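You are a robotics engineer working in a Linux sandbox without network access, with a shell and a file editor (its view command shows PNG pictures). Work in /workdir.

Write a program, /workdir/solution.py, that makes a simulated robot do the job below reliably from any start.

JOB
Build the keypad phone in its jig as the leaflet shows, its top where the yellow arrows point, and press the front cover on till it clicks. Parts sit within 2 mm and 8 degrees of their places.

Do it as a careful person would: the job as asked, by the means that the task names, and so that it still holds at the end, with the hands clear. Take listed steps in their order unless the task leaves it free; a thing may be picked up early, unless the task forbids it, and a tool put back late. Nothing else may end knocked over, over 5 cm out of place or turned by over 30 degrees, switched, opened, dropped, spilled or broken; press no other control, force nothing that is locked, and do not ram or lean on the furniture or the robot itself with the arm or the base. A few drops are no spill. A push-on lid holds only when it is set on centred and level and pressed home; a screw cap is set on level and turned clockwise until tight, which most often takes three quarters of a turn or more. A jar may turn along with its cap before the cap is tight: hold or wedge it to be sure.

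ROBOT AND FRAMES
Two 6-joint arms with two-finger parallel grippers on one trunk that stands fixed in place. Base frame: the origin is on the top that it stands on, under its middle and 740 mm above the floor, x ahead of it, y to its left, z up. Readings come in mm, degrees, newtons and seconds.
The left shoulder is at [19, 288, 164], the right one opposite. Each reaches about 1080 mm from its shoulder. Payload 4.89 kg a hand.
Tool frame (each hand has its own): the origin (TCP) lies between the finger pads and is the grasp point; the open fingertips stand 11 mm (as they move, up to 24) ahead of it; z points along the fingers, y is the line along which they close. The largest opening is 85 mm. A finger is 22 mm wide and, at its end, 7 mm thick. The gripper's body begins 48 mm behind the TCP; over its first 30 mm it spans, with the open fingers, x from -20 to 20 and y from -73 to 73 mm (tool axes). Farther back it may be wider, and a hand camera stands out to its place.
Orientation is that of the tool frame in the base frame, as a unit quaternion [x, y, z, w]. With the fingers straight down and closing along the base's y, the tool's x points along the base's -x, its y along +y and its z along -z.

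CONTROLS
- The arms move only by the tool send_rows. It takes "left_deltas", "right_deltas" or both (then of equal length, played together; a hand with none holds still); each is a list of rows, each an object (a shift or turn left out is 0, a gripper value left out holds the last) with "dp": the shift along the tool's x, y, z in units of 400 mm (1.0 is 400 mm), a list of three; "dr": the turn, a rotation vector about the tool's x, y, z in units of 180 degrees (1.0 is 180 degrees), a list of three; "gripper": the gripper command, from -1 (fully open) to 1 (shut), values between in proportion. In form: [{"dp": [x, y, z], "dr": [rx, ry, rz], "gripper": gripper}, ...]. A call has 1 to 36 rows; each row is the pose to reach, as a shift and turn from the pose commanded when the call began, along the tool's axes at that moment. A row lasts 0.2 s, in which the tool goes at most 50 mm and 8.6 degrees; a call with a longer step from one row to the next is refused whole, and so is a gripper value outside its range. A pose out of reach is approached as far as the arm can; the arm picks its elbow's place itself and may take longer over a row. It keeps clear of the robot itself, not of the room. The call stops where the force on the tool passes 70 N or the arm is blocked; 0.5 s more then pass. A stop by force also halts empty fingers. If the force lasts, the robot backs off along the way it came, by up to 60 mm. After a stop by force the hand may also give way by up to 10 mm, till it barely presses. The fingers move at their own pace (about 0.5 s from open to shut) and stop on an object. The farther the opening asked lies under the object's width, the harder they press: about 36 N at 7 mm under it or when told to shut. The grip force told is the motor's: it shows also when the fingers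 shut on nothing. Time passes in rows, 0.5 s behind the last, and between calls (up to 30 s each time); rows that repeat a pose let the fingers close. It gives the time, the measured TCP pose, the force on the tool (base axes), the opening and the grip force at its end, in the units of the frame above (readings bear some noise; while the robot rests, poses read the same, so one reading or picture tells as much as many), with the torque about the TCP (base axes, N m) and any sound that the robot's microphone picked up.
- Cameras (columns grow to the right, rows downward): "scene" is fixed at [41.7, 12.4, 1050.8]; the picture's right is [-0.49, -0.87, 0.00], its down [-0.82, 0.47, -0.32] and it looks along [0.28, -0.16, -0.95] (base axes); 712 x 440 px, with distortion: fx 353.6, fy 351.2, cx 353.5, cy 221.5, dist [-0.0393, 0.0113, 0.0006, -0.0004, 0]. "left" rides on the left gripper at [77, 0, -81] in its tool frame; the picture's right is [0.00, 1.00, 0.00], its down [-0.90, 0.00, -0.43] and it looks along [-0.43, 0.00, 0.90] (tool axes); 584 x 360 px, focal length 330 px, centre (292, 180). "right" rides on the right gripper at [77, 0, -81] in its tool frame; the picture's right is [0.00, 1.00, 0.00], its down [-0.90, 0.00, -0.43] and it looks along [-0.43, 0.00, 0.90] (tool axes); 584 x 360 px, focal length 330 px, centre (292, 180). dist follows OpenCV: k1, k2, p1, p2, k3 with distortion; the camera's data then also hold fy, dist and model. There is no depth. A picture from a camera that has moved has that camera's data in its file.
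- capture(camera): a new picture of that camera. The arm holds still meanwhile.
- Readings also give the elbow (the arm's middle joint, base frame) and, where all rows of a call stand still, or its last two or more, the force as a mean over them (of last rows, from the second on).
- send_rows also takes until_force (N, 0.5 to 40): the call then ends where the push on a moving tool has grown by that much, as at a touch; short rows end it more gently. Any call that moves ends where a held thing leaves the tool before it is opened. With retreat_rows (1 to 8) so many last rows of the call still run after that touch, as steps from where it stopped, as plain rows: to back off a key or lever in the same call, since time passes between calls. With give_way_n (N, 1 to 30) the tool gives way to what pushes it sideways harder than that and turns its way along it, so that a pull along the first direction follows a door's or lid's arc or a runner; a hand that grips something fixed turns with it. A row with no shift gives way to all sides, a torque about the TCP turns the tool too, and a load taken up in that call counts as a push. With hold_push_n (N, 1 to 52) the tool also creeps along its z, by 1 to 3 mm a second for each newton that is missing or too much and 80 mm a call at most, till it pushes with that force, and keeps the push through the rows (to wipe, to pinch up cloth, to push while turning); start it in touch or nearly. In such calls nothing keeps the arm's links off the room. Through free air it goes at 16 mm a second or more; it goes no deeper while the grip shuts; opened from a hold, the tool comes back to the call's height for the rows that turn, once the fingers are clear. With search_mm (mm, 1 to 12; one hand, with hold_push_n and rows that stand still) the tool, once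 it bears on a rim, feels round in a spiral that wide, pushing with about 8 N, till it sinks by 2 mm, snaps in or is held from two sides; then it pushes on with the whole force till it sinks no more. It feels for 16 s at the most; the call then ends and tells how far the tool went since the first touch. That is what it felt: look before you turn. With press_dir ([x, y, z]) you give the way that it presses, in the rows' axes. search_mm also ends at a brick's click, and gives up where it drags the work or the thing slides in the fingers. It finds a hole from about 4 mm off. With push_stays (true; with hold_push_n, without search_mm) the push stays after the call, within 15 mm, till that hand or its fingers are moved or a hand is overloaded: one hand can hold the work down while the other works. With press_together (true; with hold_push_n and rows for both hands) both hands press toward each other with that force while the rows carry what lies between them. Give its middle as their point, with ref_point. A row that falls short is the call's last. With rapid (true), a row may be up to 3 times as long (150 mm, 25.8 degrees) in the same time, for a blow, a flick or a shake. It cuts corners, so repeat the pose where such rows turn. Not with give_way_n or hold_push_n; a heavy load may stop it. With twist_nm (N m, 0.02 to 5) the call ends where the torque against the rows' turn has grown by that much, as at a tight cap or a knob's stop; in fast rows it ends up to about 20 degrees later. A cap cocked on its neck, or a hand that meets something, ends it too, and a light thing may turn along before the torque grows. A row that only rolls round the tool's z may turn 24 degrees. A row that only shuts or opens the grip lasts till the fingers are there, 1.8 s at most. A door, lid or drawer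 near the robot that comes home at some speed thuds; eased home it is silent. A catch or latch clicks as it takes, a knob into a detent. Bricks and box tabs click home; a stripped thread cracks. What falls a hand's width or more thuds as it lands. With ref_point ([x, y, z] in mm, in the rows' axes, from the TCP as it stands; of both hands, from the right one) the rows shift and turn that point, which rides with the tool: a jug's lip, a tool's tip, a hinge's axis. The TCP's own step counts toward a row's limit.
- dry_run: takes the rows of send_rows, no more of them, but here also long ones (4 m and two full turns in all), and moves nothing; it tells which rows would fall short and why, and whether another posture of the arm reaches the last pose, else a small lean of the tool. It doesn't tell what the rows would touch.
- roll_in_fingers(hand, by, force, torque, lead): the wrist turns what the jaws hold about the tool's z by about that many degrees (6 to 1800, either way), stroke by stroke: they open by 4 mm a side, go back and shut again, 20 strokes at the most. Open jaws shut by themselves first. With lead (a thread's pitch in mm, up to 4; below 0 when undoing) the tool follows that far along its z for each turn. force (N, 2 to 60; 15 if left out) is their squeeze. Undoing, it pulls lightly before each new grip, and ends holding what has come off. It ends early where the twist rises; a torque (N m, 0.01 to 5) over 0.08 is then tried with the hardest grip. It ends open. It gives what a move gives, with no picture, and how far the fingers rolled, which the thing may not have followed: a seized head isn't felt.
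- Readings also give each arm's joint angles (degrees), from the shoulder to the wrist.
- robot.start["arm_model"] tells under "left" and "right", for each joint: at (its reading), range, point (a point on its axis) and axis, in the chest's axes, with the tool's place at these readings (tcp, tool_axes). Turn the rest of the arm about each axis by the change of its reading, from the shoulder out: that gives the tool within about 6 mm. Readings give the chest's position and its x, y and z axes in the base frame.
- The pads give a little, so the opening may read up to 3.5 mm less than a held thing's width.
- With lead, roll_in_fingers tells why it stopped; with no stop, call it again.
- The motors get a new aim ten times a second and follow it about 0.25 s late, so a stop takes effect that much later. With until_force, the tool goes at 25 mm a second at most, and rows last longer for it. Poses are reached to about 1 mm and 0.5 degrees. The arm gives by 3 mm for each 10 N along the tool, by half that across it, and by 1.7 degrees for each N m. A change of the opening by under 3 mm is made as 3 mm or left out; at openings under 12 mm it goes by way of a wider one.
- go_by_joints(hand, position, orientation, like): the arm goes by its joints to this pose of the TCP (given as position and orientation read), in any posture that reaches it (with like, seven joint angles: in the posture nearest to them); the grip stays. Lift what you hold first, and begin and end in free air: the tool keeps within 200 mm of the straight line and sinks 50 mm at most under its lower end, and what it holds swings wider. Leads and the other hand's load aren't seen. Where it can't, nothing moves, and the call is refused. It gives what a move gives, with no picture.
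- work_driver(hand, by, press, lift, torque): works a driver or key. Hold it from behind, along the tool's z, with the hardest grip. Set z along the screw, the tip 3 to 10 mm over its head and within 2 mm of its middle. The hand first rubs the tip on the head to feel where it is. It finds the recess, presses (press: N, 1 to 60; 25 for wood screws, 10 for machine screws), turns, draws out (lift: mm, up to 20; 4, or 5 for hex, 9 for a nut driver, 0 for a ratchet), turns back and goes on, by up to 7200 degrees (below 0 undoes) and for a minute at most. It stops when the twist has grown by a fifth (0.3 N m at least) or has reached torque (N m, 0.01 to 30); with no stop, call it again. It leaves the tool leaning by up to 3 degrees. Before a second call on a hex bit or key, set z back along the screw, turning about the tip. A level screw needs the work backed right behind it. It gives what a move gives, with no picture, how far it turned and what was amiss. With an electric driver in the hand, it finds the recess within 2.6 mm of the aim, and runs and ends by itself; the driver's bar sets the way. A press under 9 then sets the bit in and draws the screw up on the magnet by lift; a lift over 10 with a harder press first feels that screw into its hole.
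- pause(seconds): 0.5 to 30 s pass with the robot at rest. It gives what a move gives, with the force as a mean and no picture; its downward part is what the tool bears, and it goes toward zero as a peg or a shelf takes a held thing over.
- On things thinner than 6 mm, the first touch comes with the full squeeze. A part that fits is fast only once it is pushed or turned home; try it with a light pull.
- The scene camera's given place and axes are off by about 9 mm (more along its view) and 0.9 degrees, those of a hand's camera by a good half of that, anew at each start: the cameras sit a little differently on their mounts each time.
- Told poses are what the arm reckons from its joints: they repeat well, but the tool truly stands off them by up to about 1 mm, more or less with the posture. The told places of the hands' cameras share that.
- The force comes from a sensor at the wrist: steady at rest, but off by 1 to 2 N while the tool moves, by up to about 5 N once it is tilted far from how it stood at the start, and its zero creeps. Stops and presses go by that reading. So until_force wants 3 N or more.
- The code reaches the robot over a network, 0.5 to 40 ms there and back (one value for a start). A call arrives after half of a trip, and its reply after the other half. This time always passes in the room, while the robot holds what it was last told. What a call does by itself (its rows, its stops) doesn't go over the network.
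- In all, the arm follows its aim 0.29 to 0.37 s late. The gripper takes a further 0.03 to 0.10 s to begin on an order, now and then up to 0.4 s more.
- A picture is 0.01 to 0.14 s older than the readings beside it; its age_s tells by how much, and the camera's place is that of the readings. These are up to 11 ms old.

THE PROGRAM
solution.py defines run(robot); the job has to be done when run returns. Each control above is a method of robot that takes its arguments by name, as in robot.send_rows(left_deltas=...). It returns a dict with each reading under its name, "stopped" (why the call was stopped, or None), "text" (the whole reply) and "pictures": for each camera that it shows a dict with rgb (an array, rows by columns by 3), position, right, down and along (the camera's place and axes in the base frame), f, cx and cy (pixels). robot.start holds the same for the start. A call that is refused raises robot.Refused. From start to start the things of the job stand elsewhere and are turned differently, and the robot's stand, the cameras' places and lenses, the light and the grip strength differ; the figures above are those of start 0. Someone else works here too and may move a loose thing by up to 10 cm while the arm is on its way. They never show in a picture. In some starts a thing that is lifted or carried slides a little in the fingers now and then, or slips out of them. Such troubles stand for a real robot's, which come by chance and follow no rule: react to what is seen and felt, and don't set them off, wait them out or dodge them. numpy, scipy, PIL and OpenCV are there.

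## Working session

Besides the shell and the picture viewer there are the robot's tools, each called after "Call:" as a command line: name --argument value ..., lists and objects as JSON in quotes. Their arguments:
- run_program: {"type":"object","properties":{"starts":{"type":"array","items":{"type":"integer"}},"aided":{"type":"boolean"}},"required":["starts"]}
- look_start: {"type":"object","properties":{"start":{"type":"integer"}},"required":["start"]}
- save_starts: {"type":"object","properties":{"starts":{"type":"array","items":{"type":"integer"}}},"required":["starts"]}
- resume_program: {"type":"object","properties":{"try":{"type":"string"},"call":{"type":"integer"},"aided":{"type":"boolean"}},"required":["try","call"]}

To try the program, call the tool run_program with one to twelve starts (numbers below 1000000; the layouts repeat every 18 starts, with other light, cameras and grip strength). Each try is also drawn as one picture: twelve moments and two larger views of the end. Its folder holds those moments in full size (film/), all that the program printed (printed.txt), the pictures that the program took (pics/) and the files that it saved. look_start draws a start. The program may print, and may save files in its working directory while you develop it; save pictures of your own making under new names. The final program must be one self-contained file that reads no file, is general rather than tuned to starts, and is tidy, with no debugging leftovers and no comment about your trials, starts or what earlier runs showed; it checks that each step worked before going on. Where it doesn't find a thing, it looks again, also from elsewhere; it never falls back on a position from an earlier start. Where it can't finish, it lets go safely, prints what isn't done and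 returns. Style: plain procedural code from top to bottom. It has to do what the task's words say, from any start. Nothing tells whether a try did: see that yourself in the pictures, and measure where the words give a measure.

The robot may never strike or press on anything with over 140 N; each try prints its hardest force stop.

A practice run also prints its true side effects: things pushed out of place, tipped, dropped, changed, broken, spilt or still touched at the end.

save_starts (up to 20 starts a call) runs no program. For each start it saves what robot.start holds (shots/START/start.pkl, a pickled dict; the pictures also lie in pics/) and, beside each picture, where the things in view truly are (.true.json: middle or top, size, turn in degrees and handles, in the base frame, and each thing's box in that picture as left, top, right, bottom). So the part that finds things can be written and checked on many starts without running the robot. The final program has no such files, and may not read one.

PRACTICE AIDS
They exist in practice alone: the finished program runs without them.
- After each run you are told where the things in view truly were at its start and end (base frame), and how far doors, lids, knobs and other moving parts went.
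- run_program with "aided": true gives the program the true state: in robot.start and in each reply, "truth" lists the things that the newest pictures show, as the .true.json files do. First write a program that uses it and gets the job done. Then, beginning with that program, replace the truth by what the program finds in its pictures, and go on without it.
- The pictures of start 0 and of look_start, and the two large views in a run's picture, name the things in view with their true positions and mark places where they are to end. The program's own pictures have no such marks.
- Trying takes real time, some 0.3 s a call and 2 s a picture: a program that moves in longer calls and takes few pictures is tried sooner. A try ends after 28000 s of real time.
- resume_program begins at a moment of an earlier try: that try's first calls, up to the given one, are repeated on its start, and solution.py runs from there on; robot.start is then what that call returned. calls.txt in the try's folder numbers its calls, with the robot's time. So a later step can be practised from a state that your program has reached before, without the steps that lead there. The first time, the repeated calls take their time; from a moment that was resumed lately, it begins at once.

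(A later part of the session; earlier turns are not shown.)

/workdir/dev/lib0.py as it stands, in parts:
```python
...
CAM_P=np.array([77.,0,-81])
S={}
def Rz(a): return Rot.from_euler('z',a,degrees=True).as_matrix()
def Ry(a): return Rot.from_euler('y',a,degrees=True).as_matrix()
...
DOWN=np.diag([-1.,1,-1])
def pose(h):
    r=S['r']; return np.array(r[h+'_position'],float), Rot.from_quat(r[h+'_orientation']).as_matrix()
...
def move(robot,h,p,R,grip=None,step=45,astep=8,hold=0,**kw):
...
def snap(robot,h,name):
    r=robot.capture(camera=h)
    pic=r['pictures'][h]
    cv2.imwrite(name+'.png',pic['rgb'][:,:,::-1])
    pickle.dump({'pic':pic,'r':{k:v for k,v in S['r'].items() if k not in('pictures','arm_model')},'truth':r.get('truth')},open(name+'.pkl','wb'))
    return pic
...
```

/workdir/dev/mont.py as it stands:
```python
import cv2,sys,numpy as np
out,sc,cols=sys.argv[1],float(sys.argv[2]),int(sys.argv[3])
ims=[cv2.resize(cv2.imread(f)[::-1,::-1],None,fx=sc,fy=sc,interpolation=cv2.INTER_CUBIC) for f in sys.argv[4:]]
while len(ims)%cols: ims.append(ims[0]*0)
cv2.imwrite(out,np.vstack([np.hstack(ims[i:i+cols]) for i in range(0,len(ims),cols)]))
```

View /workdir/pics/a.png

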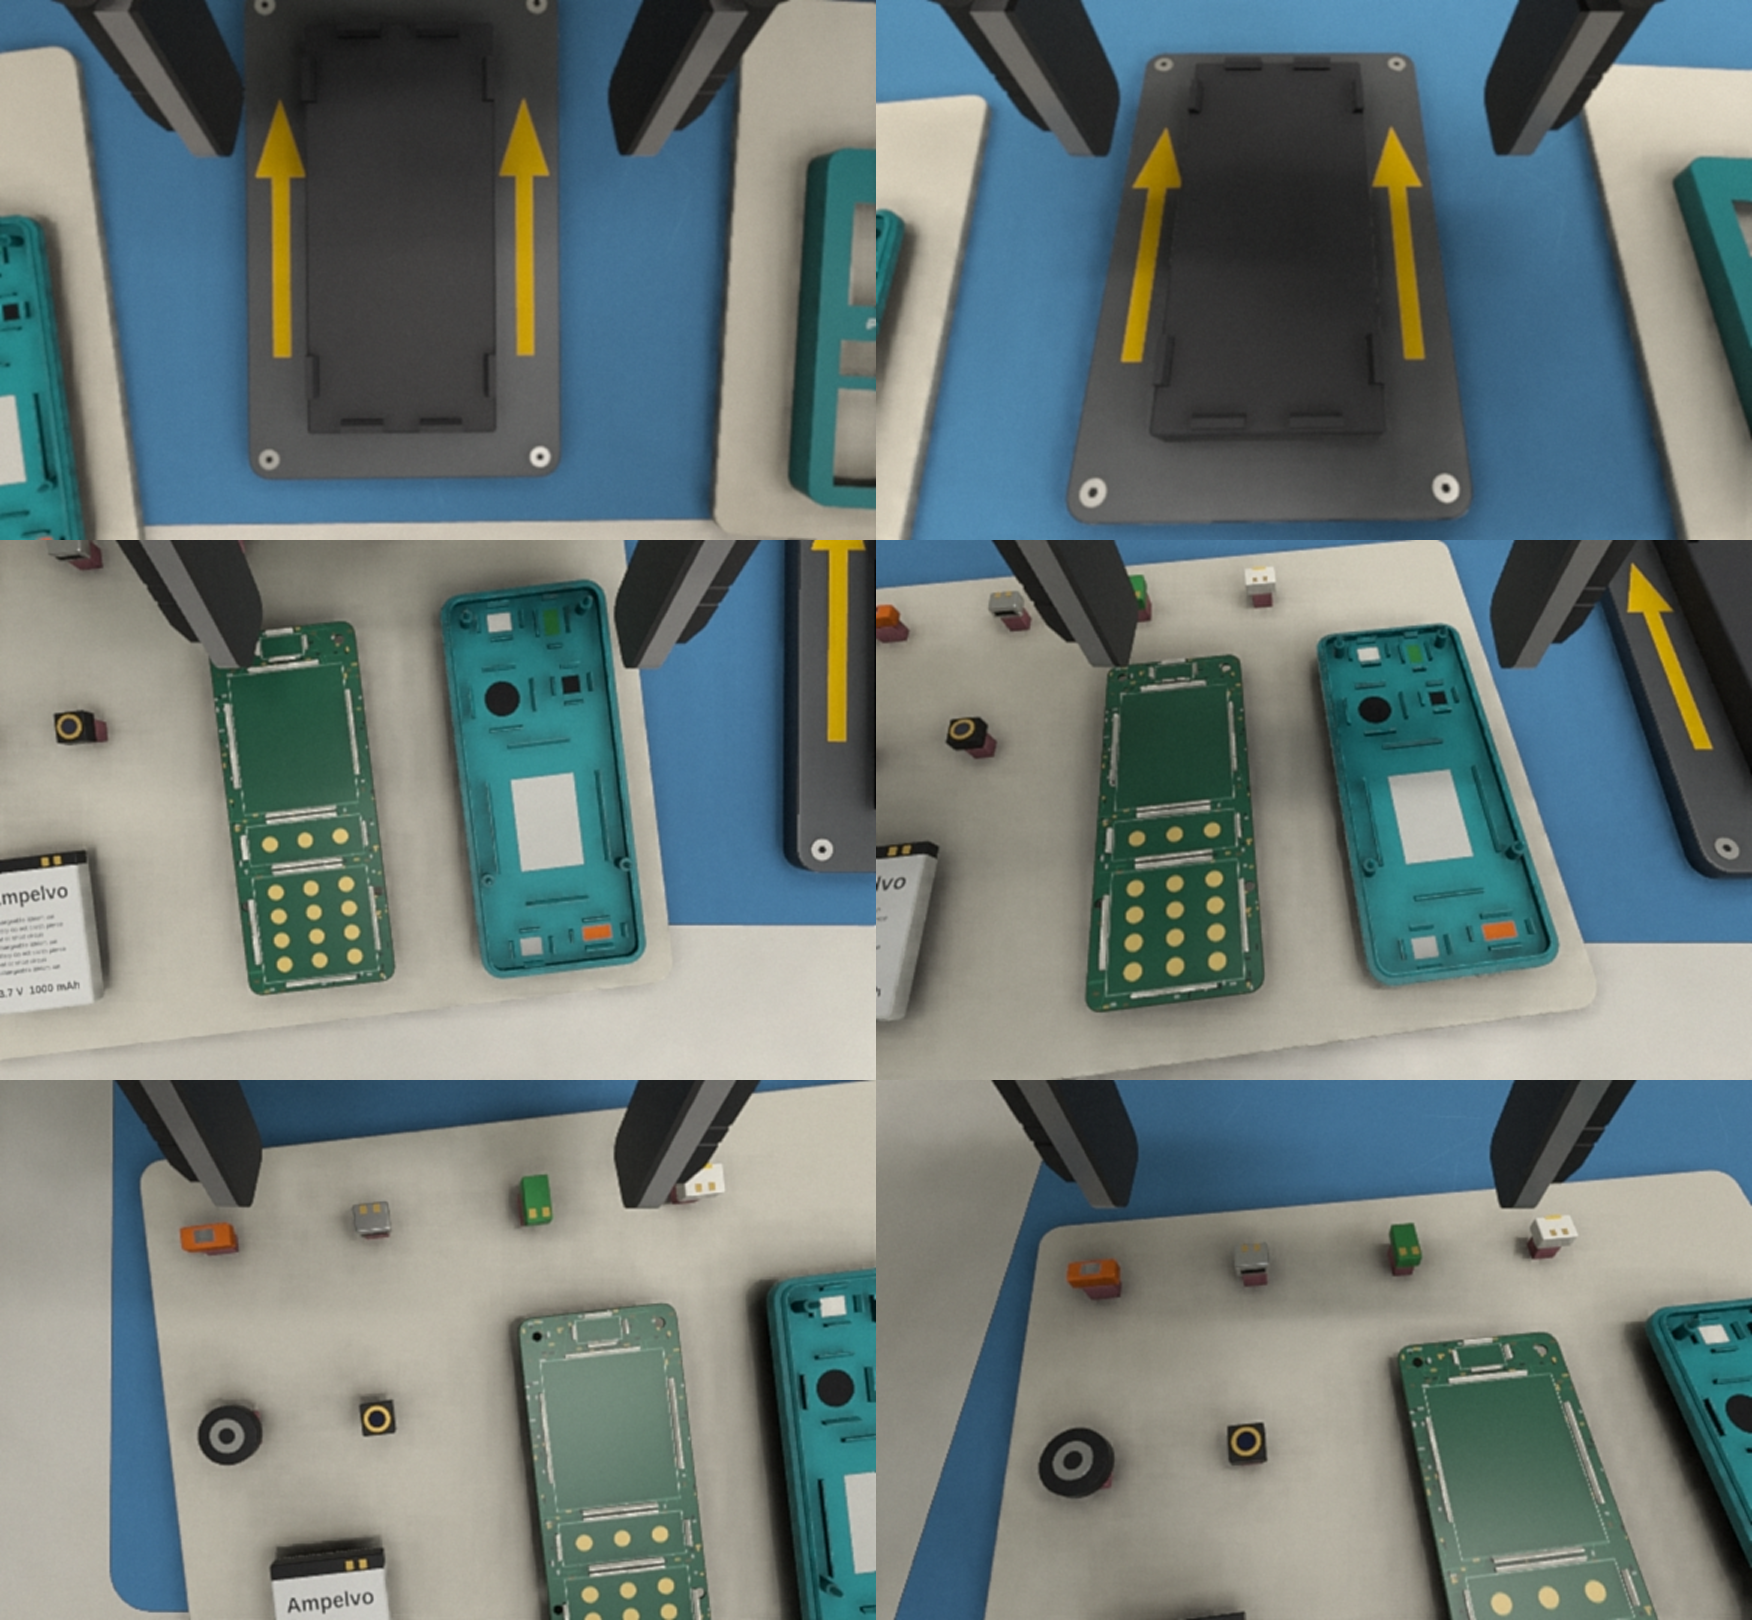

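View /workdir/pics/b.png

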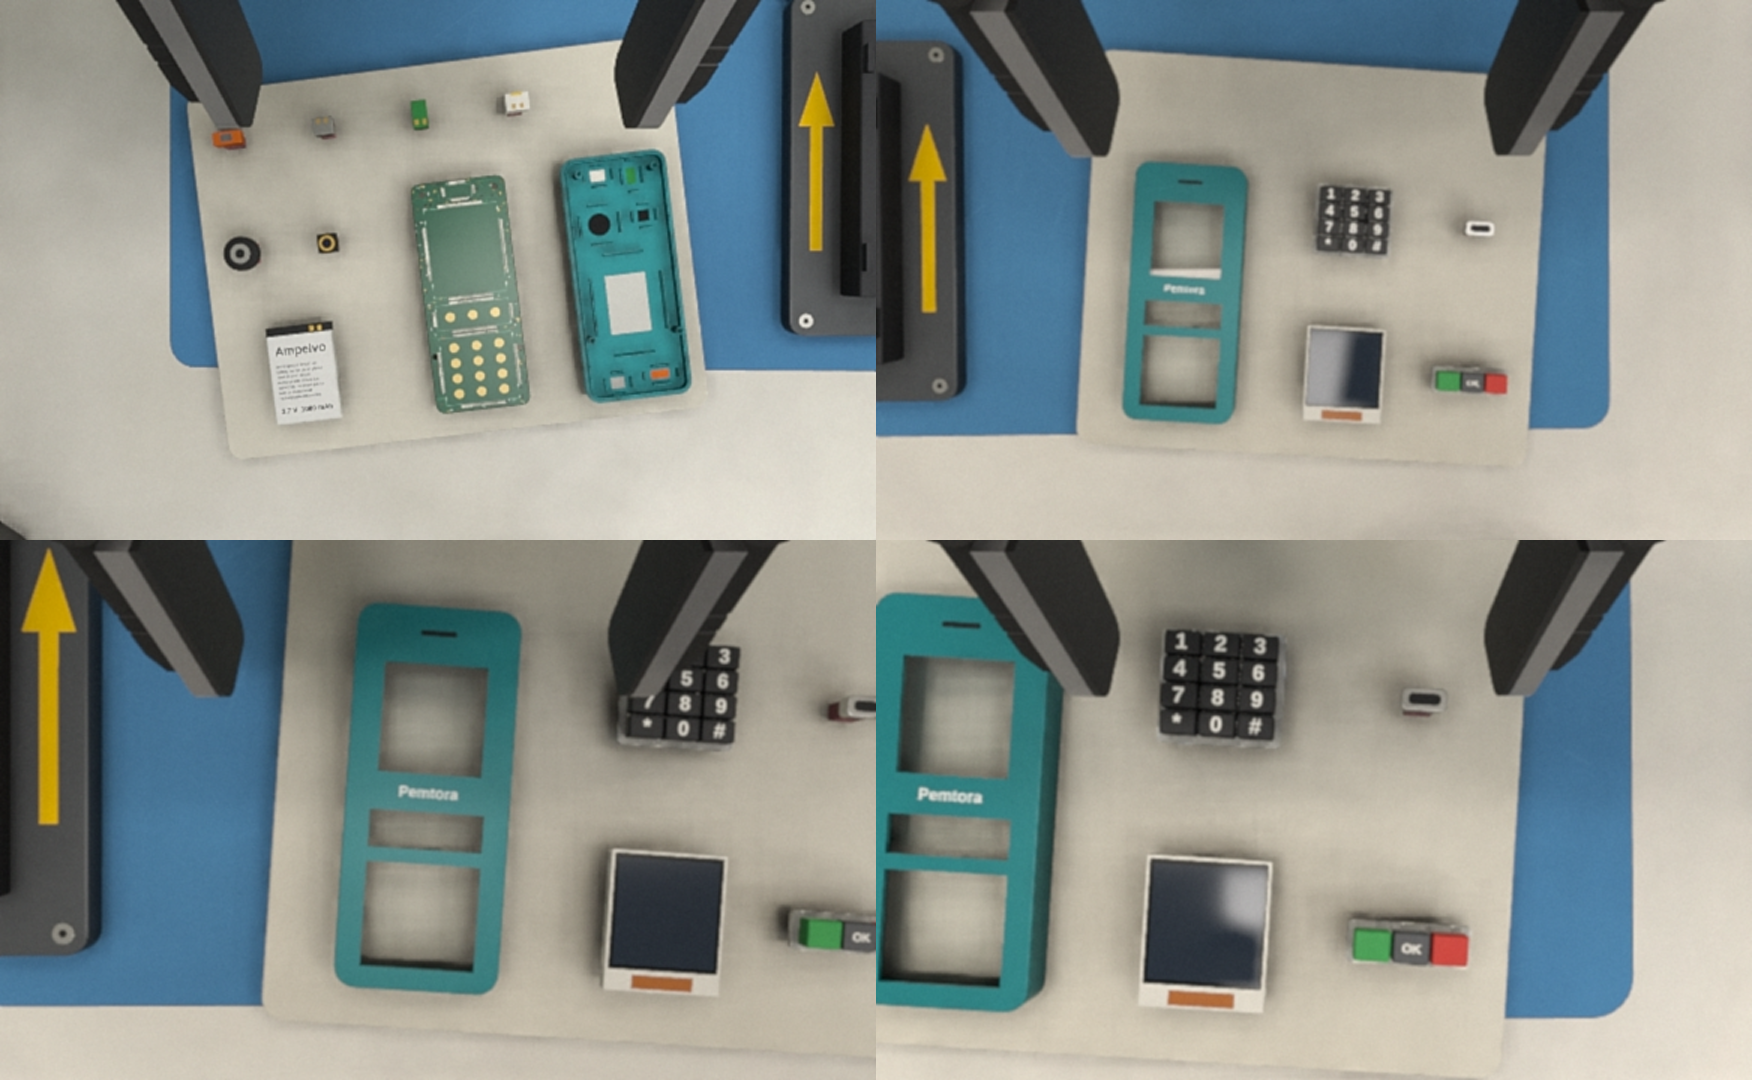

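View /workdir/runs/003_start0/film.png

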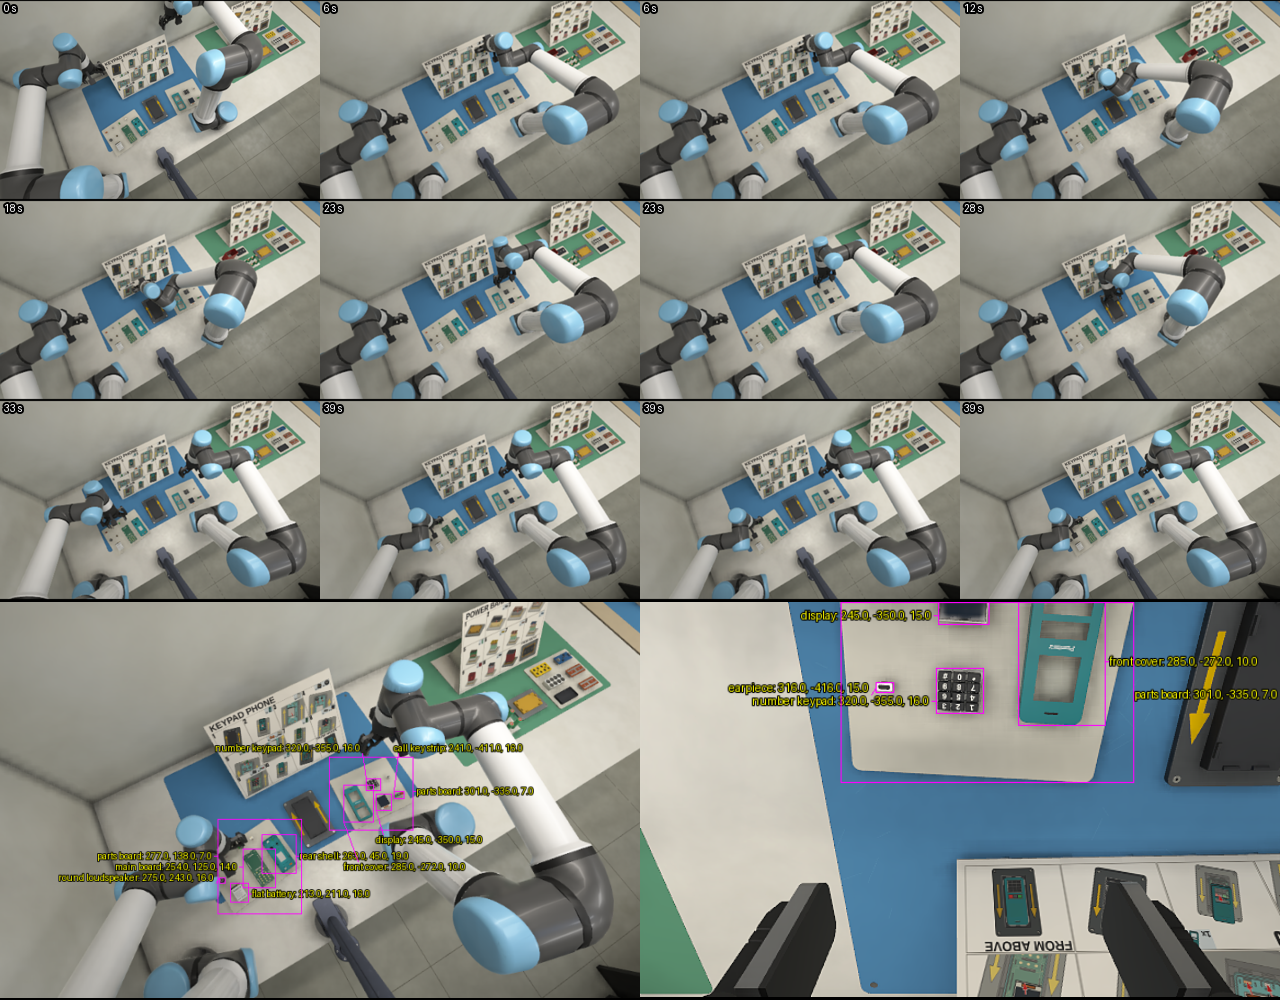

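```bash
cd /workdir; head -20 runs/003_start0/calls.txt; ls runs/003_start0/pics | head; python3 -c "
import pickle
for n in ['jig2','shell']:
    d=pickle.load(open(f'runs/003_start0/{n}.pkl','rb'))
    print(d['truth']); print({k:v for k,v in d['pic'].items() if k!='rgb'}); print(d['r']['text'])
"
```

```text
1 1.8 s send_rows
2 4.0 s send_rows
3 5.6 s send_rows
4 5.6 s capture
5 6.8 s send_rows
6 6.8 s capture
7 8.0 s send_rows
8 8.0 s capture
9 9.4 s send_rows
10 9.4 s capture
11 10.5 s send_rows
12 10.5 s capture
13 11.7 s send_rows
14 11.7 s capture
15 12.9 s send_rows
16 12.9 s capture
17 14.1 s send_rows
18 14.1 s capture
19 15.1 s send_rows
20 15.1 s capture
000_left.json
000_left.png
000_right.json
000_right.png
000_scene.json
000_scene.png
005_right.json
005_right.png
007_right.json
007_right.png
[{'name': 'rear shell', 'centre': [263.0, 45.0, 19.0], 'size': [54.0, 126.0, 11.0], 'yaw': -83.0, 'tilt': 0, 'foot_top_z': [13.0, 24.0]}, {'name': 'flat battery', 'centre': [213.0, 211.0, 16.0], 'size': [34.0, 50.0, 5.0], 'yaw': -83.0, 'tilt': 0, 'foot_top_z': [13.0, 18.0]}, {'name': 'round loudspeaker', 'centre': [275.0, 243.0, 16.0], 'size': [18.0, 18.0, 5.0], 'yaw': -83.0, 'tilt': 0, 'foot_top_z': [13.0, 18.0]}, {'name': 'main board', 'centre': [254.0, 125.0, 14.0], 'size': [49.0, 120.0, 3.0], 'yaw': -83.0, 'tilt': 0, 'foot_top_z': [13.0, 16.0]}, {'name': 'display', 'centre': [245.0, -350.0, 15.0], 'size': [38.0, 46.0, 4.0], 'yaw': -94.0, 'tilt': 0, 'foot_top_z': [13.0, 17.0]}, {'name': 'call key strip', 'centre': [241.0, -411.0, 16.0], 'size': [38.0, 13.0, 6.0], 'yaw': -94.0, 'tilt': 0, 'foot_top_z': [13.0, 19.0]}, {'name': 'number keypad', 'centre': [320.0, -355.0, 16.0], 'size': [38.0, 35.0, 6.0], 'yaw': -94.0, 'tilt': 0, 'foot_top_z': [13.0, 19.0]}, {'name': 'front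 cover', 'centre': [285.0, -272.0, 10.0], 'size': [54.0, 126.0, 10.0], 'yaw': -94.0, 'tilt': 0, 'foot_top_z': [5.0, 16.0]}, {'name': 'leaflet', 'centre': [590.0, -148.0, 133.0], 'size': [420.0, 193.0, 265.0], 'yaw': -89.0, 'tilt': 0, 'foot_top_z': [0.0, 265.0]}, {'name': 'parts board', 'centre': [301.0, -335.0, 7.0], 'size': [230.0, 200.0, 13.0], 'yaw': -94.0, 'tilt': 0, 'foot_top_z': [0.0, 13.0]}, {'name': 'parts board', 'centre': [277.0, 138.0, 7.0], 'size': [260.0, 200.0, 13.0], 'yaw': -83.0, 'tilt': 0, 'foot_top_z': [0.0, 13.0]}]
{'position': array([ 312.1, -111.6,  191.6]), 'right': array([0.0031, 1.    , 0.0048]), 'down': array([ 1.    , -0.003 , -0.0033]), 'along': array([-0.0032,  0.0048, -1.    ]), 'f': 329.9, 'cx': 292.0, 'cy': 180.0, 'age_s': 0.052}
time: 28.4
left_position: [350.1, 299.8, 299.6]
left_orientation: [0.0, 1.0, -0.001, 0.0]
left_force: [0.4, 0.2, 0.3]
left_torque: [-0.04, 0.05, -0.01]
left_opening: 85.0
left_grasp_force: 0.0
left_joint angles: [-2.9, -29.3, 0.0, 118.3, 89.0, 89.9, -2.9]
left_elbow: [-146.9, 403.1, 535.0]
right_position: [345.5, -110.1, 84.2]
right_orientation: [0.001, 0.975, 0.003, -0.222]
right_force: [-0.2, 0.3, -0.4]
right_torque: [-0.08, -0.01, 0.04]
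right_opening: 85.0
right_grasp_force: 0.0
right_joint angles: [22.7, 10.4, 0.0, 117.2, 103.9, 80.1, 20.8]
right_elbow: [128.0, -384.0, 582.0]
right joints allow a turn about the tool's z of: [150.0, -190.0]
chest position: [-0.1, 0.1, 163.8]
chest axes: [[1.0, 0.0, 0.0], [0.0, 1.0, 0.0], [0.0, 0.0, 1.0]]
[{'name': 'rear shell', 'centre': [263.0, 45.0, 19.0], 'size': [54.0, 126.0, 11.0], 'yaw': -83.0, 'tilt': 0, 'foot_top_z': [13.0, 24.0]}, {'name': 'flat battery', 'centre': [213.0, 211.0, 16.0], 'size': [34.0, 50.0, 5.0], 'yaw': -83.0, 'tilt': 0, 'foot_top_z': [13.0, 18.0]}, {'name': 'round loudspeaker', 'centre': [275.0, 243.0, 16.0], 'size': [18.0, 18.0, 5.0], 'yaw': -83.0, 'tilt': 0, 'foot_top_z': [13.0, 18.0]}, {'name': 'square camera', 'centre': [280.0, 199.0, 16.0], 'size': [10.0, 10.0, 5.0], 'yaw': -83.0, 'tilt': 0, 'foot_top_z': [13.0, 18.0]}, {'name': 'charging socket', 'centre': [340.0, 201.0, 16.0], 'size': [11.0, 9.0, 5.0], 'yaw': -83.0, 'tilt': 0, 'foot_top_z': [13.0, 18.0]}, {'name': 'main board', 'centre': [254.0, 125.0, 14.0], 'size': [49.0, 120.0, 3.0], 'yaw': -83.0, 'tilt': 0, 'foot_top_z': [13.0, 16.0]}, {'name': 'display', 'centre': [245.0, -350.0, 15.0], 'size': [38.0, 46.0, 4.0], 'yaw': -94.0, 'tilt': 0, 'foot_top_z': [13.0, 17.0]}, {'name': 'call key strip', 'centre': [241.0, -411.0, 16.0], 'size': [38.0, 13.0, 6.0], 'yaw': -94.0, 'tilt': 0, 'foot_top_z': [13.0, 19.0]}, {'name': 'number keypad', 'centre': [320.0, -355.0, 16.0], 'size': [38.0, 35.0, 6.0], 'yaw': -94.0, 'tilt': 0, 'foot_top_z': [13.0, 19.0]}, {'name': 'front cover', 'centre': [285.0, -272.0, 10.0], 'size': [54.0, 126.0, 10.0], 'yaw': -94.0, 'tilt': 0, 'foot_top_z': [5.0, 16.0]}, {'name': 'parts board', 'centre': [277.0, 138.0, 7.0], 'size': [260.0, 200.0, 13.0], 'yaw': -83.0, 'tilt':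 0, 'foot_top_z': [0.0, 13.0]}, {'name': 'parts board', 'centre': [301.0, -335.0, 7.0], 'size': [230.0, 200.0, 13.0], 'yaw': -94.0, 'tilt': 0, 'foot_top_z': [0.0, 13.0]}, {'name': 'leaflet', 'centre': [590.0, -148.0, 133.0], 'size': [420.0, 193.0, 265.0], 'yaw': -89.0, 'tilt': 0, 'foot_top_z': [0.0, 265.0]}]
{'position': array([262.4,  80.4, 176.1]), 'right': array([ 1.e-04,  1.e+00, -3.e-03]), 'down': array([ 1.e+00, -1.e-04, -4.e-04]), 'along': array([-4.e-04, -3.e-03, -1.e+00]), 'f': 329.9, 'cx': 292.0, 'cy': 180.0, 'age_s': 0.038}
time: 34.6
left_position: [298.1, 79.2, 69.8]
left_orientation: [0.001, 0.975, -0.001, -0.221]
left_force: [0.3, -0.2, -1.1]
left_torque: [0.0, 0.13, 0.02]
left_opening: 85.0
left_grasp_force: 0.0
left_joint angles: [28.7, 10.0, 0.0, 120.7, 108.1, 78.0, 26.2]
left_elbow: [121.9, 377.9, 583.0]
right_position: [349.3, -349.9, 250.3]
right_orientation: [0.002, 1.0, 0.0, 0.001]
right_force: [0.5, -0.4, -0.3]
right_torque: [0.05, 0.09, -0.01]
right_opening: 85.0
right_grasp_force: 0.1
right_joint angles: [-13.1, -32.0, 0.0, 126.7, 94.8, 90.0, -12.9]
right_elbow: [-158.2, -362.0, 524.0]
left joints allow a turn about the tool's z of: [200.0, -140.0]
chest position: [-0.1, 0.1, 163.8]
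chest axes: [[1.0, 0.0, 0.0], [0.0, 1.0, 0.0], [0.0, 0.0, 1.0]]
```

```bash
cd /workdir; cat >> dev/lib0.py <<'EOF'
def view(robot,h,target,yaw,tilt,tipz,name,row=130):
    R=Rz(yaw)@Ry(tilt)@DOWN
    ray=R@(np.array([-0.4285,0,0.9036])+(row-180)/330*np.array([-0.9036,0,-0.4285]))
    tip=R@np.array([0,0,12.]); lowest=tip[2]-11*abs(np.sin(np.radians(tilt)))
    camz=tipz-lowest+(R@CAM_P)[2]
    k=(target[2]-camz)/ray[2]
    p=np.array(target)-k*ray-R@CAM_P
    p0,R0=pose(h)
    if np.degrees(Rot.from_matrix(R0.T@R).magnitude())>20:
        move(robot,h,[p0[0],p0[1],max(p0[2],80)],R0)
        move(robot,h,[p[0],p[1],max(p[2],80)],R)
    r=move(robot,h,p,R,hold=2)
    if np.linalg.norm(pose(h)[0]-p)>2: print('short',name,pose(h)[0]-p)
    return snap(robot,h,name)
EOF
cat > dev/e2.py <<'EOF'
def run(robot):
    S['r']=robot.start
    move(robot,'left',[380,380,300],DOWN)
    move(robot,'right',[380,-350,300],DOWN)
    move(robot,'right',[330,0,150],DOWN)
    h='right'
    def pt(c,a,u,v,z): return np.r_[np.array(c)+Rz(a)[:2,:2]@[u,v],z]
    n=0
    for yaw in [7,52,97,52,7,-38,-83,-128,-173,-128,-83,-38]:
        view(robot,h,[262,85,15],yaw,10,70,f'A{n:02d}',row=150); n+=1
    n=0
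    for yaw,tilt in [(7,0),(7,-25),(97,0),(97,-25),(7,20),(-83,0),(-83,-25),(-173,0),(-173,-20)]:
        for u in [42,0,-42]:
            view(robot,h,pt([263,45],7,u,0,15),yaw,tilt,30,f'S{n:02d}',row=115); n+=1
    n=0
    for yaw,tilt in [(-83,-25),(7,0),(7,-25),(7,20)]:
        for u in [42,0,-42]:
            view(robot,h,pt([254,125],7,u,0,15),yaw,tilt,30,f'M{n:02d}',row=115); n+=1
    n=0
    for c in [(213,211),(277,221),(337,225),(349,126)]:
        for yaw,tilt in [(7,0),(7,-25),(7,20)]:
            view(robot,h,[*c,17],yaw,tilt,30,f'P{n:02d}',row=115); n+=1
    move(robot,'right',[330,0,150],DOWN)
    n=0
    for yaw,tilt in [(0,0),(0,-25),(0,20),(-90,0),(-90,-25)]:
        for u in [50,-50]:
            view(robot,h,[320+u,-110,20],yaw,tilt,40,f'J{n:02d}',row=115); n+=1
    for yaw,tilt in [(-90,15),(-45,15),(0,15),(45,15)]:
            view(robot,h,[320,-110,20],yaw,tilt,100,f'J{n:02d}',row=140); n+=1
    move(robot,'right',[380,-350,300],DOWN)
EOF
cat dev/lib0.py dev/e2.py > solution.py
```

```text
(no output)
```

Call:
run_program --starts '[0]' --aided true

```text
start 0: the program ran to its end; ended at 215 s after 249 calls; force stops 0; side effects: none; picture: runs/004_start0/film.png
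truly, at the start (base frame, mm): rear shell middle [263.0, 45.0, 19.0], turned -83.0 degrees; flat battery middle [213.0, 211.0, 16.0], turned -83.0 degrees; round loudspeaker middle [275.0, 243.0, 16.0], turned -83.0 degrees; main board middle [254.0, 125.0, 14.0], turned -83.0 degrees; display middle [245.0, -350.0, 15.0], turned -94.0 degrees; call key strip middle [241.0, -411.0, 16.0], turned -94.0 degrees; number keypad middle [320.0, -355.0, 16.0], turned -94.0 degrees; front cover middle [285.0, -272.0, 10.0], turned -94.0 degrees; leaflet middle [590.0, -148.0, 133.0], turned -89.0 degrees; parts board middle [277.0, 138.0, 7.0], turned -83.0 degrees
truly, at the end (base frame, mm): rear shell middle [263.0, 45.0, 19.0], turned -83.0 degrees; flat battery middle [213.0, 211.0, 16.0], turned -83.0 degrees; round loudspeaker middle [275.0, 243.0, 16.0], turned -83.0 degrees; main board middle [254.0, 125.0, 14.0], turned -83.0 degrees; display middle [245.0, -350.0, 15.0], turned -94.0 degrees; earpiece middle [316.0, -416.0, 15.0], turned -94.0 degrees; call key strip middle [241.0, -411.0, 16.0], turned -94.0 degrees; number keypad middle [320.0, -355.0, 16.0], turned -94.0 degrees; front cover middle [285.0, -272.0, 10.0], turned -94.0 degrees; parts board middle [301.0, -335.0, 7.0], turned -94.0 degrees; leaflet middle [590.0, -148.0, 133.0], turned -89.0 degrees; parts board middle [277.0, 138.0, 7.0], turned -83.0 degrees
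short A07 [ 4.6373122  -2.12541576 -0.32782299]
short A08 [ 17.86461331 -24.41384671  -0.42782299]
short A09 [ 6.1373122  -4.12541576 -0.32782299]
short S21 [-14.84130109 -30.27190847  37.8       ]
short S22 [ 27.84563728 -25.65339605  37.7       ]
short S23 [ 70.63257564 -21.23488363  37.6       ]
short S24 [-14.26957913 -31.94196191  34.56146697]
short S25 [ 28.31735924 -27.62344949  34.66146697]
short S26 [ 69.6042976  -23.40493707  34.66146697]
```

```bash
cd /workdir; R=runs/004_start0; python3 dev/mont.py pics/a.png 1.5 2 $R/{S00,S02,S03,S05,S09,S20}.png; python3 -c "
import pickle
for n in ['A07','A08','S21']:
    print(pickle.load(open(f'runs/004_start0/{n}.pkl','rb'))['r']['text'][-500:])"
```

```text
 0.1, 0.3]
right_torque: [-0.04, 0.04, -0.03]
right_opening: 85.0
right_grasp_force: 0.1
right_joint angles: [53.0, 10.3, 0.0, 124.8, 145.2, 89.0, 175.2]
right_elbow: [100.0, -355.1, 581.9]
right hand out of reach, approached as far as the arm can: row 1 (row 1: joint 6 at its end (1 is at the shoulder); short by 5.0 mm and 6.0 degrees)
right joints allow a turn about the tool's z of: [0.0, -350.0]
chest position: [-0.1, 0.1, 163.8]
chest axes: [[1.0, 0.0, 0.0], [0.0, 1.0, 0.0], [0.0, 0.0, 1.0]]
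-0.1, 0.1]
right_torque: [-0.01, 0.04, -0.01]
right_opening: 85.0
right_grasp_force: 0.1
right_joint angles: [52.6, 10.2, 0.0, 124.9, 145.1, 88.6, 175.5]
right_elbow: [100.1, -356.0, 581.9]
right hand out of reach, approached as far as the arm can: row 1 (row 1: joint 6 at its end (1 is at the shoulder); short by 5.0 mm and 7.0 degrees)
right joints allow a turn about the tool's z of: [0.0, -350.0]
chest position: [-0.1, 0.1, 163.8]
chest axes: [[1.0, 0.0, 0.0], [0.0, 1.0, 0.0], [0.0, 0.0, 1.0]]
 -0.5, -0.2]
right_torque: [0.05, -0.04, 0.0]
right_opening: 85.0
right_grasp_force: 0.0
right_joint angles: [54.1, 14.7, 0.0, 112.6, 113.2, 96.2, 175.4]
right_elbow: [117.0, -329.0, 575.0]
right hand out of reach, approached as far as the arm can: row 1 (row 1: joint 6 at its end (1 is at the shoulder); short by 7.0 mm and 8.0 degrees)
right joints allow a turn about the tool's z of: [0.0, -350.0]
chest position: [-0.1, 0.1, 163.8]
chest axes: [[1.0, 0.0, 0.0], [0.0, 1.0, 0.0], [0.0, 0.0, 1.0]]
```

View /workdir/pics/a.png

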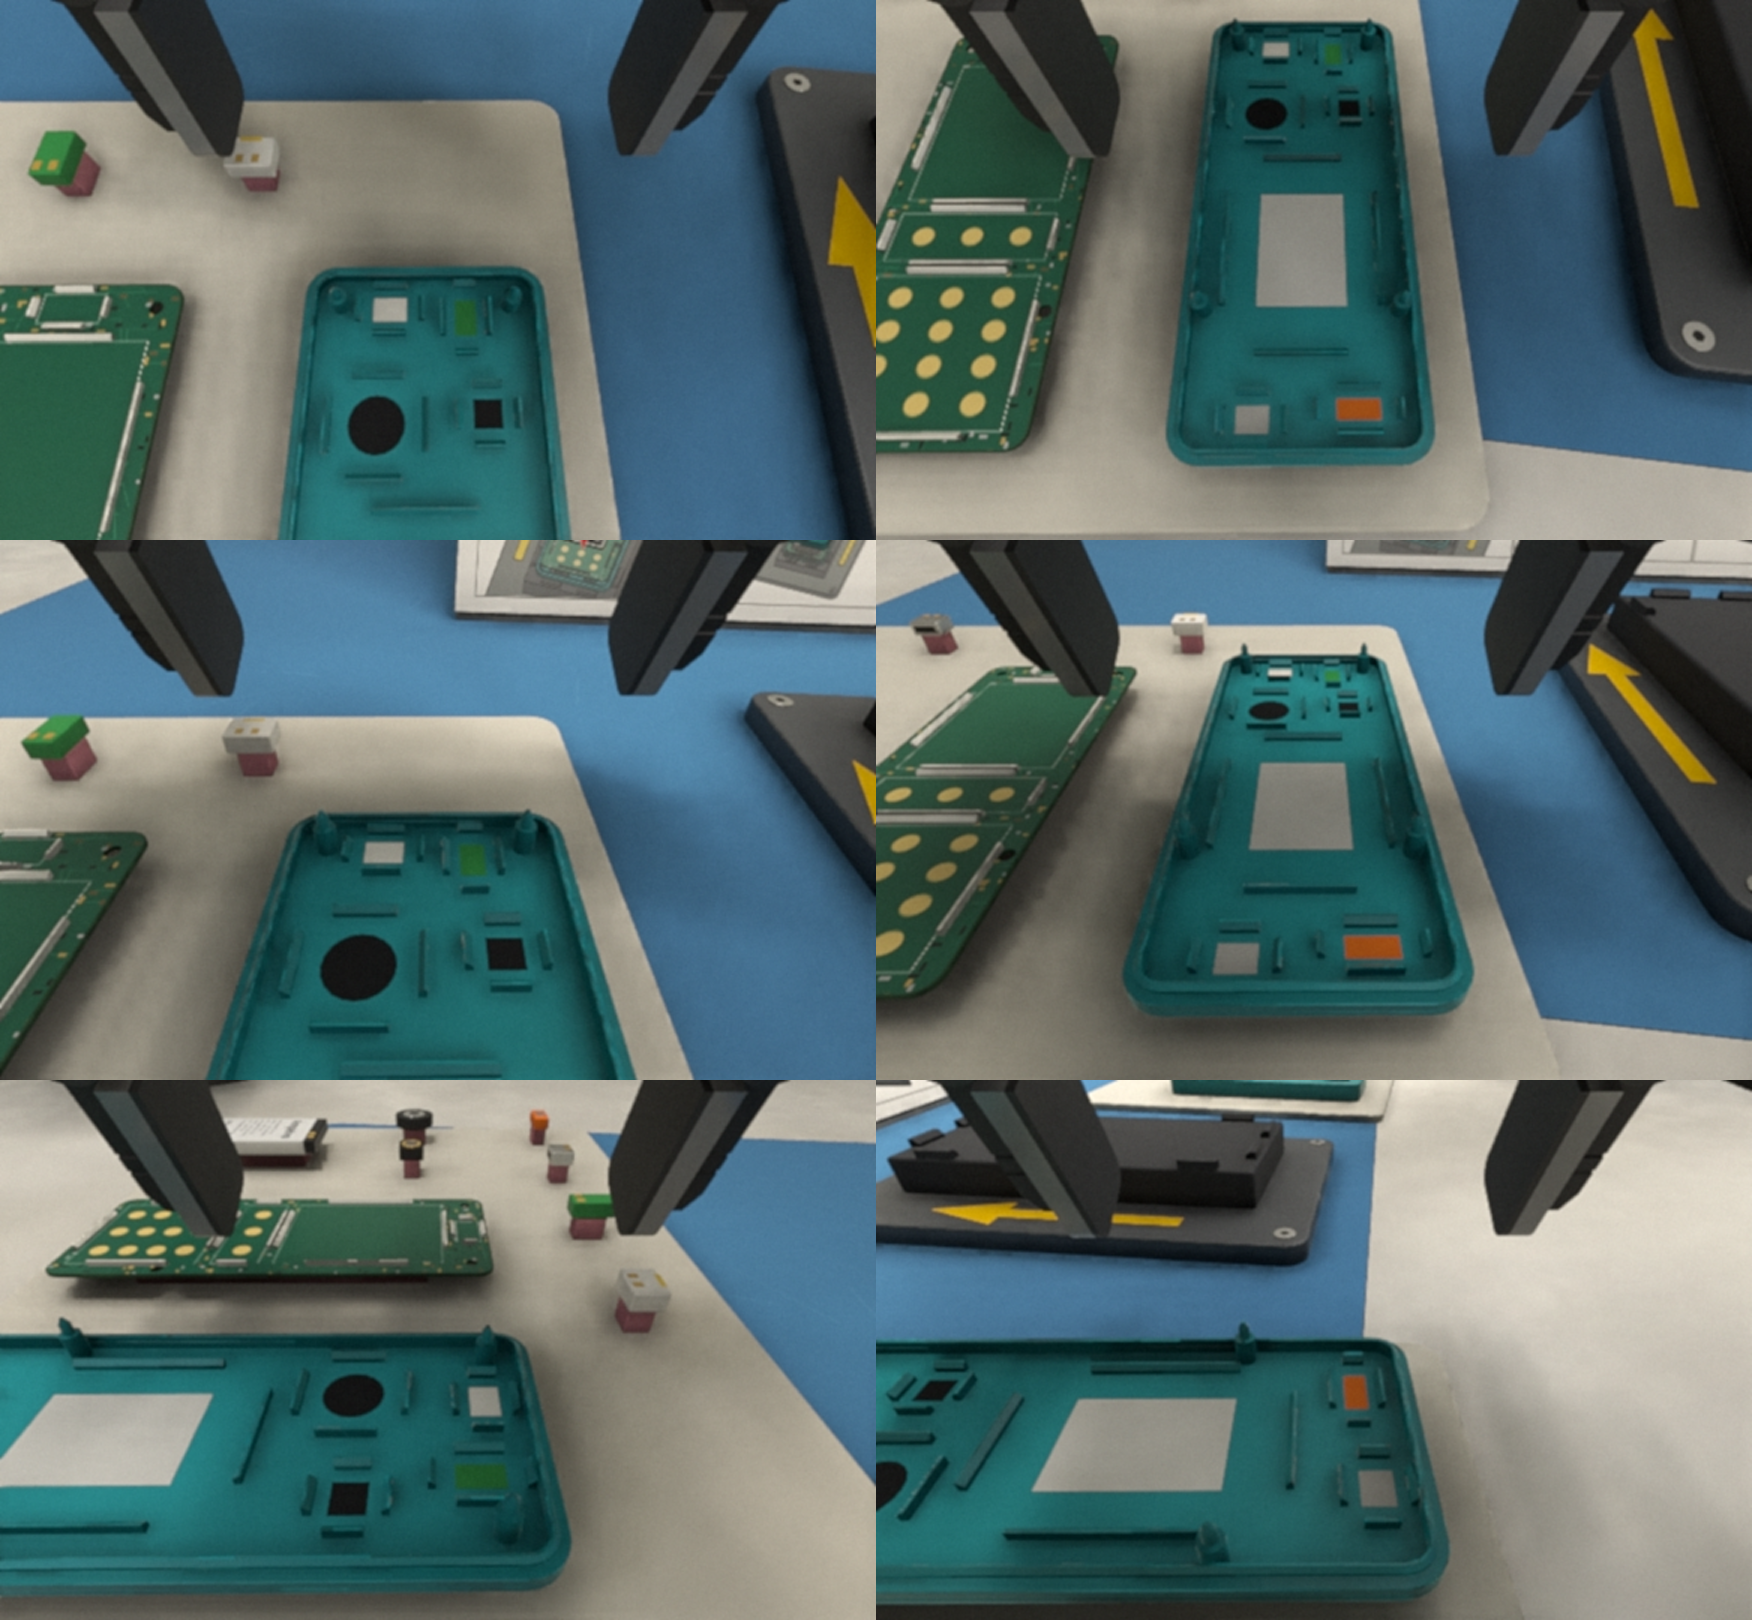

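```bash
cd /workdir; cat > dev/geo.py <<'EOF'
import numpy as np, cv2, pickle, glob
from scipy.spatial.transform import Rotation as Rot
from scipy.optimize import least_squares
def Rz(a): return Rot.from_euler('z',a,degrees=True).as_matrix()
def load(f): return pickle.load(open(f,'rb'))['pic']
def cam(pic,cal=np.zeros(7)):
    R=np.array([pic['right'],pic['down'],pic['along']]).T
    R=Rot.from_matrix(R).as_matrix()
    return np.array(pic['position'])+R@cal[:3], R@Rot.from_rotvec(np.radians(cal[3:6])).as_matrix(), pic['f']*(1+cal[6]/100)
def proj(c,P,cx=291.5,cy=179.5):
    q=(np.asarray(P,float)-c[0])@c[1]
    return q[...,:2]/q[...,2:]*c[2]+[cx,cy]
def back(c,uv,z):
    uv=np.asarray(uv,float)
    d=np.concatenate([(uv-[291.5,179.5])/c[2],np.ones(uv.shape[:-1]+(1,))],-1)@c[1].T
    return c[0]+d*((z-c[0][2])/d[...,2:])
def ortho(img,c,org,R,u,v,z,res):
    # picture up = +u (object x), picture left = +v
    U,V=np.meshgrid(np.arange(u[1],u[0],-res),np.arange(v[1],v[0],-res),indexing='ij')
    P=np.stack([U,V,np.full_like(U,z)],-1)@R.T+org
    m=proj(c,P).astype(np.float32)
    return cv2.remap(img,m[...,0],m[...,1],cv2.INTER_CUBIC),P
EOF
cat > dev/ba.py <<'EOF'
from geo import *
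D='/workdir/runs/004_start0/'
names=sorted(f[len(D):-4] for f in glob.glob(D+'[AMS]*.pkl'))
pics={n:load(D+n+'.pkl') for n in names}
def blobs(pic,cal):
    c=cam(pic,cal)
    o,P=ortho(pic['rgb'],c,np.array([254,125,0.]),Rz(7),(-70,20),(-32,32),14.3,0.1)
    o=o.astype(float); y=(o[...,0]-o[...,2])
    y=cv2.GaussianBlur(y,(0,0),1)
    n,lab,st,ce=cv2.connectedComponentsWithStats((y>25).astype(np.uint8))
    out=[]
    for i in range(1,n):
        if 1500<st[i,4]<2800 and abs(st[i,2]-st[i,3])<5:
            p=np.array([254,125,0.])+Rz(7)@[20-ce[i,1]*.1,32-ce[i,0]*.1,14.3]
            out.append((p,proj(c,p),st[i,4]))
    return out
cal=np.zeros(7)
obs=[]
for n in names:
    b=blobs(pics[n],cal)
    if len(b)==15:
        L=np.array([Rz(-7)@x[0] for x in b]); o=np.argsort(-L[:,0]).reshape(5,3)
        o=np.array([r[np.argsort(-L[r,1])] for r in o]).ravel()
        for k,i in enumerate(o): obs.append((n,k,b[i][1]))
        X0=np.array([b[i][0] for i in o])
def solve(obs,cal,X0):
    ns=sorted({o[0] for o in obs}); G={n:([o[1] for o in obs if o[0]==n],np.array([o[2] for o in obs if o[0]==n])) for n in ns}
    def res(x):
        X=x[7:].reshape(-1,3)
        return np.concatenate([(proj(cam(pics[n],x[:7]),X[G[n][0]])-G[n][1]).ravel() for n in ns])
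    s=least_squares(res,np.r_[cal,X0.ravel()],loss='soft_l1',f_scale=0.5)
    r=res(s.x); i=0
    for n in ns:
        k=len(G[n][0]); q=r[i:i+2*k].reshape(-1,2); i+=2*k; print(n,k,q.mean(0).round(2),q.std(0).round(2))
    return s.x[:7],s.x[7:].reshape(-1,3)
cal,X=solve(obs,cal,X0); print(cal)
obs=[]
for n in names:
    for p,uv,a in blobs(pics[n],cal):
        d=np.linalg.norm(X[:,:2]-p[:2],axis=1)
        if d.min()<2.5: obs.append((n,d.argmin(),uv))
cal,X=solve(obs,cal,X); print(cal.round(3)); print(((X-[254,125,0])@Rz(7)).round(2))
np.save('/workdir/dev/cal0R.npy',cal)
EOF
cd dev; python3 ba.py
```

```text
A00 15 [-0.18 -0.09] [0.03 0.02]
A06 15 [0.05 0.13] [0.02 0.03]
A07 15 [-0.25  0.48] [0.03 0.03]
A08 15 [-0.08 -0.33] [0.06 0.04]
A09 15 [ 0.21 -0.03] [0.02 0.04]
A10 15 [ 0.09 -0.13] [0.02 0.04]
M05 15 [-0.22  0.02] [0.03 0.02]
M11 15 [ 0.42 -0.05] [0.04 0.04]
S14 15 [0.03 0.06] [0.04 0.06]
[-1.63510418 -3.08938379  4.23629036  0.09595286 -0.49656812  0.43178127
 -0.15950456]
A00 15 [-0.02  0.05] [0.07 0.04]
A01 13 [0.09 0.11] [0.05 0.07]
A02 14 [0.02 0.05] [0.06 0.07]
A03 14 [ 0.29 -0.25] [0.05 0.06]
A04 14 [-0.21 -0.09] [0.07 0.03]
A05 13 [-0.05  0.05] [0.05 0.13]
A06 15 [0.23 0.11] [0.04 0.04]
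A07 15 [-0.23  0.42] [0.05 0.05]
A08 15 [-0.07 -0.38] [0.09 0.09]
A09 15 [ 0.21 -0.1 ] [0.04 0.05]
A10 15 [ 0.26 -0.14] [0.05 0.07]
A11 13 [0.06 0.26] [0.04 0.42]
M00 9 [-0.11  0.05] [0.12 0.08]
M01 12 [0.09 0.35] [0.14 0.1 ]
M02 11 [-0.37 -0.32] [0.05 0.09]
M04 6 [0.16 0.21] [0.05 0.04]
M05 15 [-0.34  0.3 ] [0.09 0.07]
M07 6 [-0.05 -0.47] [0.05 0.04]
M08 14 [0.28 0.01] [0.1  0.09]
M10 9 [ 0.2  -0.44] [0.05 0.06]
M11 15 [ 0.32 -0.15] [0.07 0.06]
S01 3 [ 0.03 -1.34] [0.06 0.01]
S02 13 [-0.62  0.61] [0.18 0.11]
S05 8 [-0.04  0.03] [0.46 0.12]
S06 2 [-0.08  0.16] [0.61 0.53]
S07 5 [ 0.16 -0.37] [0.09 0.14]
S08 3 [ 0.56 -0.04] [0.06 0.08]
S13 10 [-0.32 -0.46] [0.06 0.06]
S14 15 [0.22 0.24] [0.12 0.06]
S21 2 [-0.12 -0.17] [0.01 0.01]
S22 3 [-0.5  -0.36] [0.14 0.29]
S23 4 [-0.08 -0.93] [0.18 0.55]
S24 4 [-0.14 -0.09] [0.06 0.03]
S25 3 [-0.34  0.37] [0.04 0.01]
S26 3 [0.23 0.21] [0.02 0.01]
[-1.706 -2.754  3.186  0.192 -0.477  0.356  0.502]
[[-10.79  10.2   14.55]
 [-10.79  -1.51  14.55]
 [-10.81 -13.22  14.5 ]
 [-26.79  10.23  14.58]
 [-26.79  -1.48  14.58]
 [-26.79 -13.2   14.55]
 [-34.76  10.25  14.57]
 [-34.78  -1.46  14.56]
 [-34.81 -13.18  14.53]
 [-42.73  10.24  14.58]
 [-42.77  -1.43  14.6 ]
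 [-42.81 -13.16  14.54]
 [-50.74  10.25  14.58]
 [-50.76  -1.5   14.59]
 [-50.77 -13.17  14.58]]
```

```bash
cd /workdir/dev; cat > or1.py <<'EOF'
from geo import *
import sys
D='/workdir/runs/004_start0/'; cal=np.load('cal0R.npy')
def grid(o,u,v,res,step=5):
    o=o.copy()
    for a in np.arange(np.ceil(u[0]/step)*step,u[1],step):
        y=int(round((u[1]-a)/res)); cv2.line(o,(0,y),(12,y),(255,255,0),1); cv2.putText(o,f'{a:.0f}',(13,y+4),0,0.4,(255,255,0),1)
    for a in np.arange(np.ceil(v[0]/step)*step,v[1],step):
        x=int(round((v[1]-a)/res)); cv2.line(o,(x,0),(x,12),(255,255,0),1); cv2.putText(o,f'{a:.0f}',(x-8,24),0,0.4,(255,255,0),1)
    return o
def tile(names,org,yaw,u,v,z,res,gain=1.5):
    out=[]
    for n in names:
        p=load(D+n+'.pkl')
        o,_=ortho(p['rgb'],cam(p,cal),np.array([*org,0.]),Rz(yaw),u,v,z,res)
        out.append(grid(np.clip(o*gain,0,255).astype(np.uint8),u,v,res))
    return np.hstack(out)[:,:,::-1]
if __name__=='__main__':
    cv2.imwrite('../pics/a.png',np.hstack([tile(['A00'],(263,45),7,(-67,67),(-31,31),14.3,0.1),tile(['A00'],(254,125),7,(-67,67),(-31,31),14.5,0.1)]))
EOF
python3 or1.py
```

```text
(no output)
```

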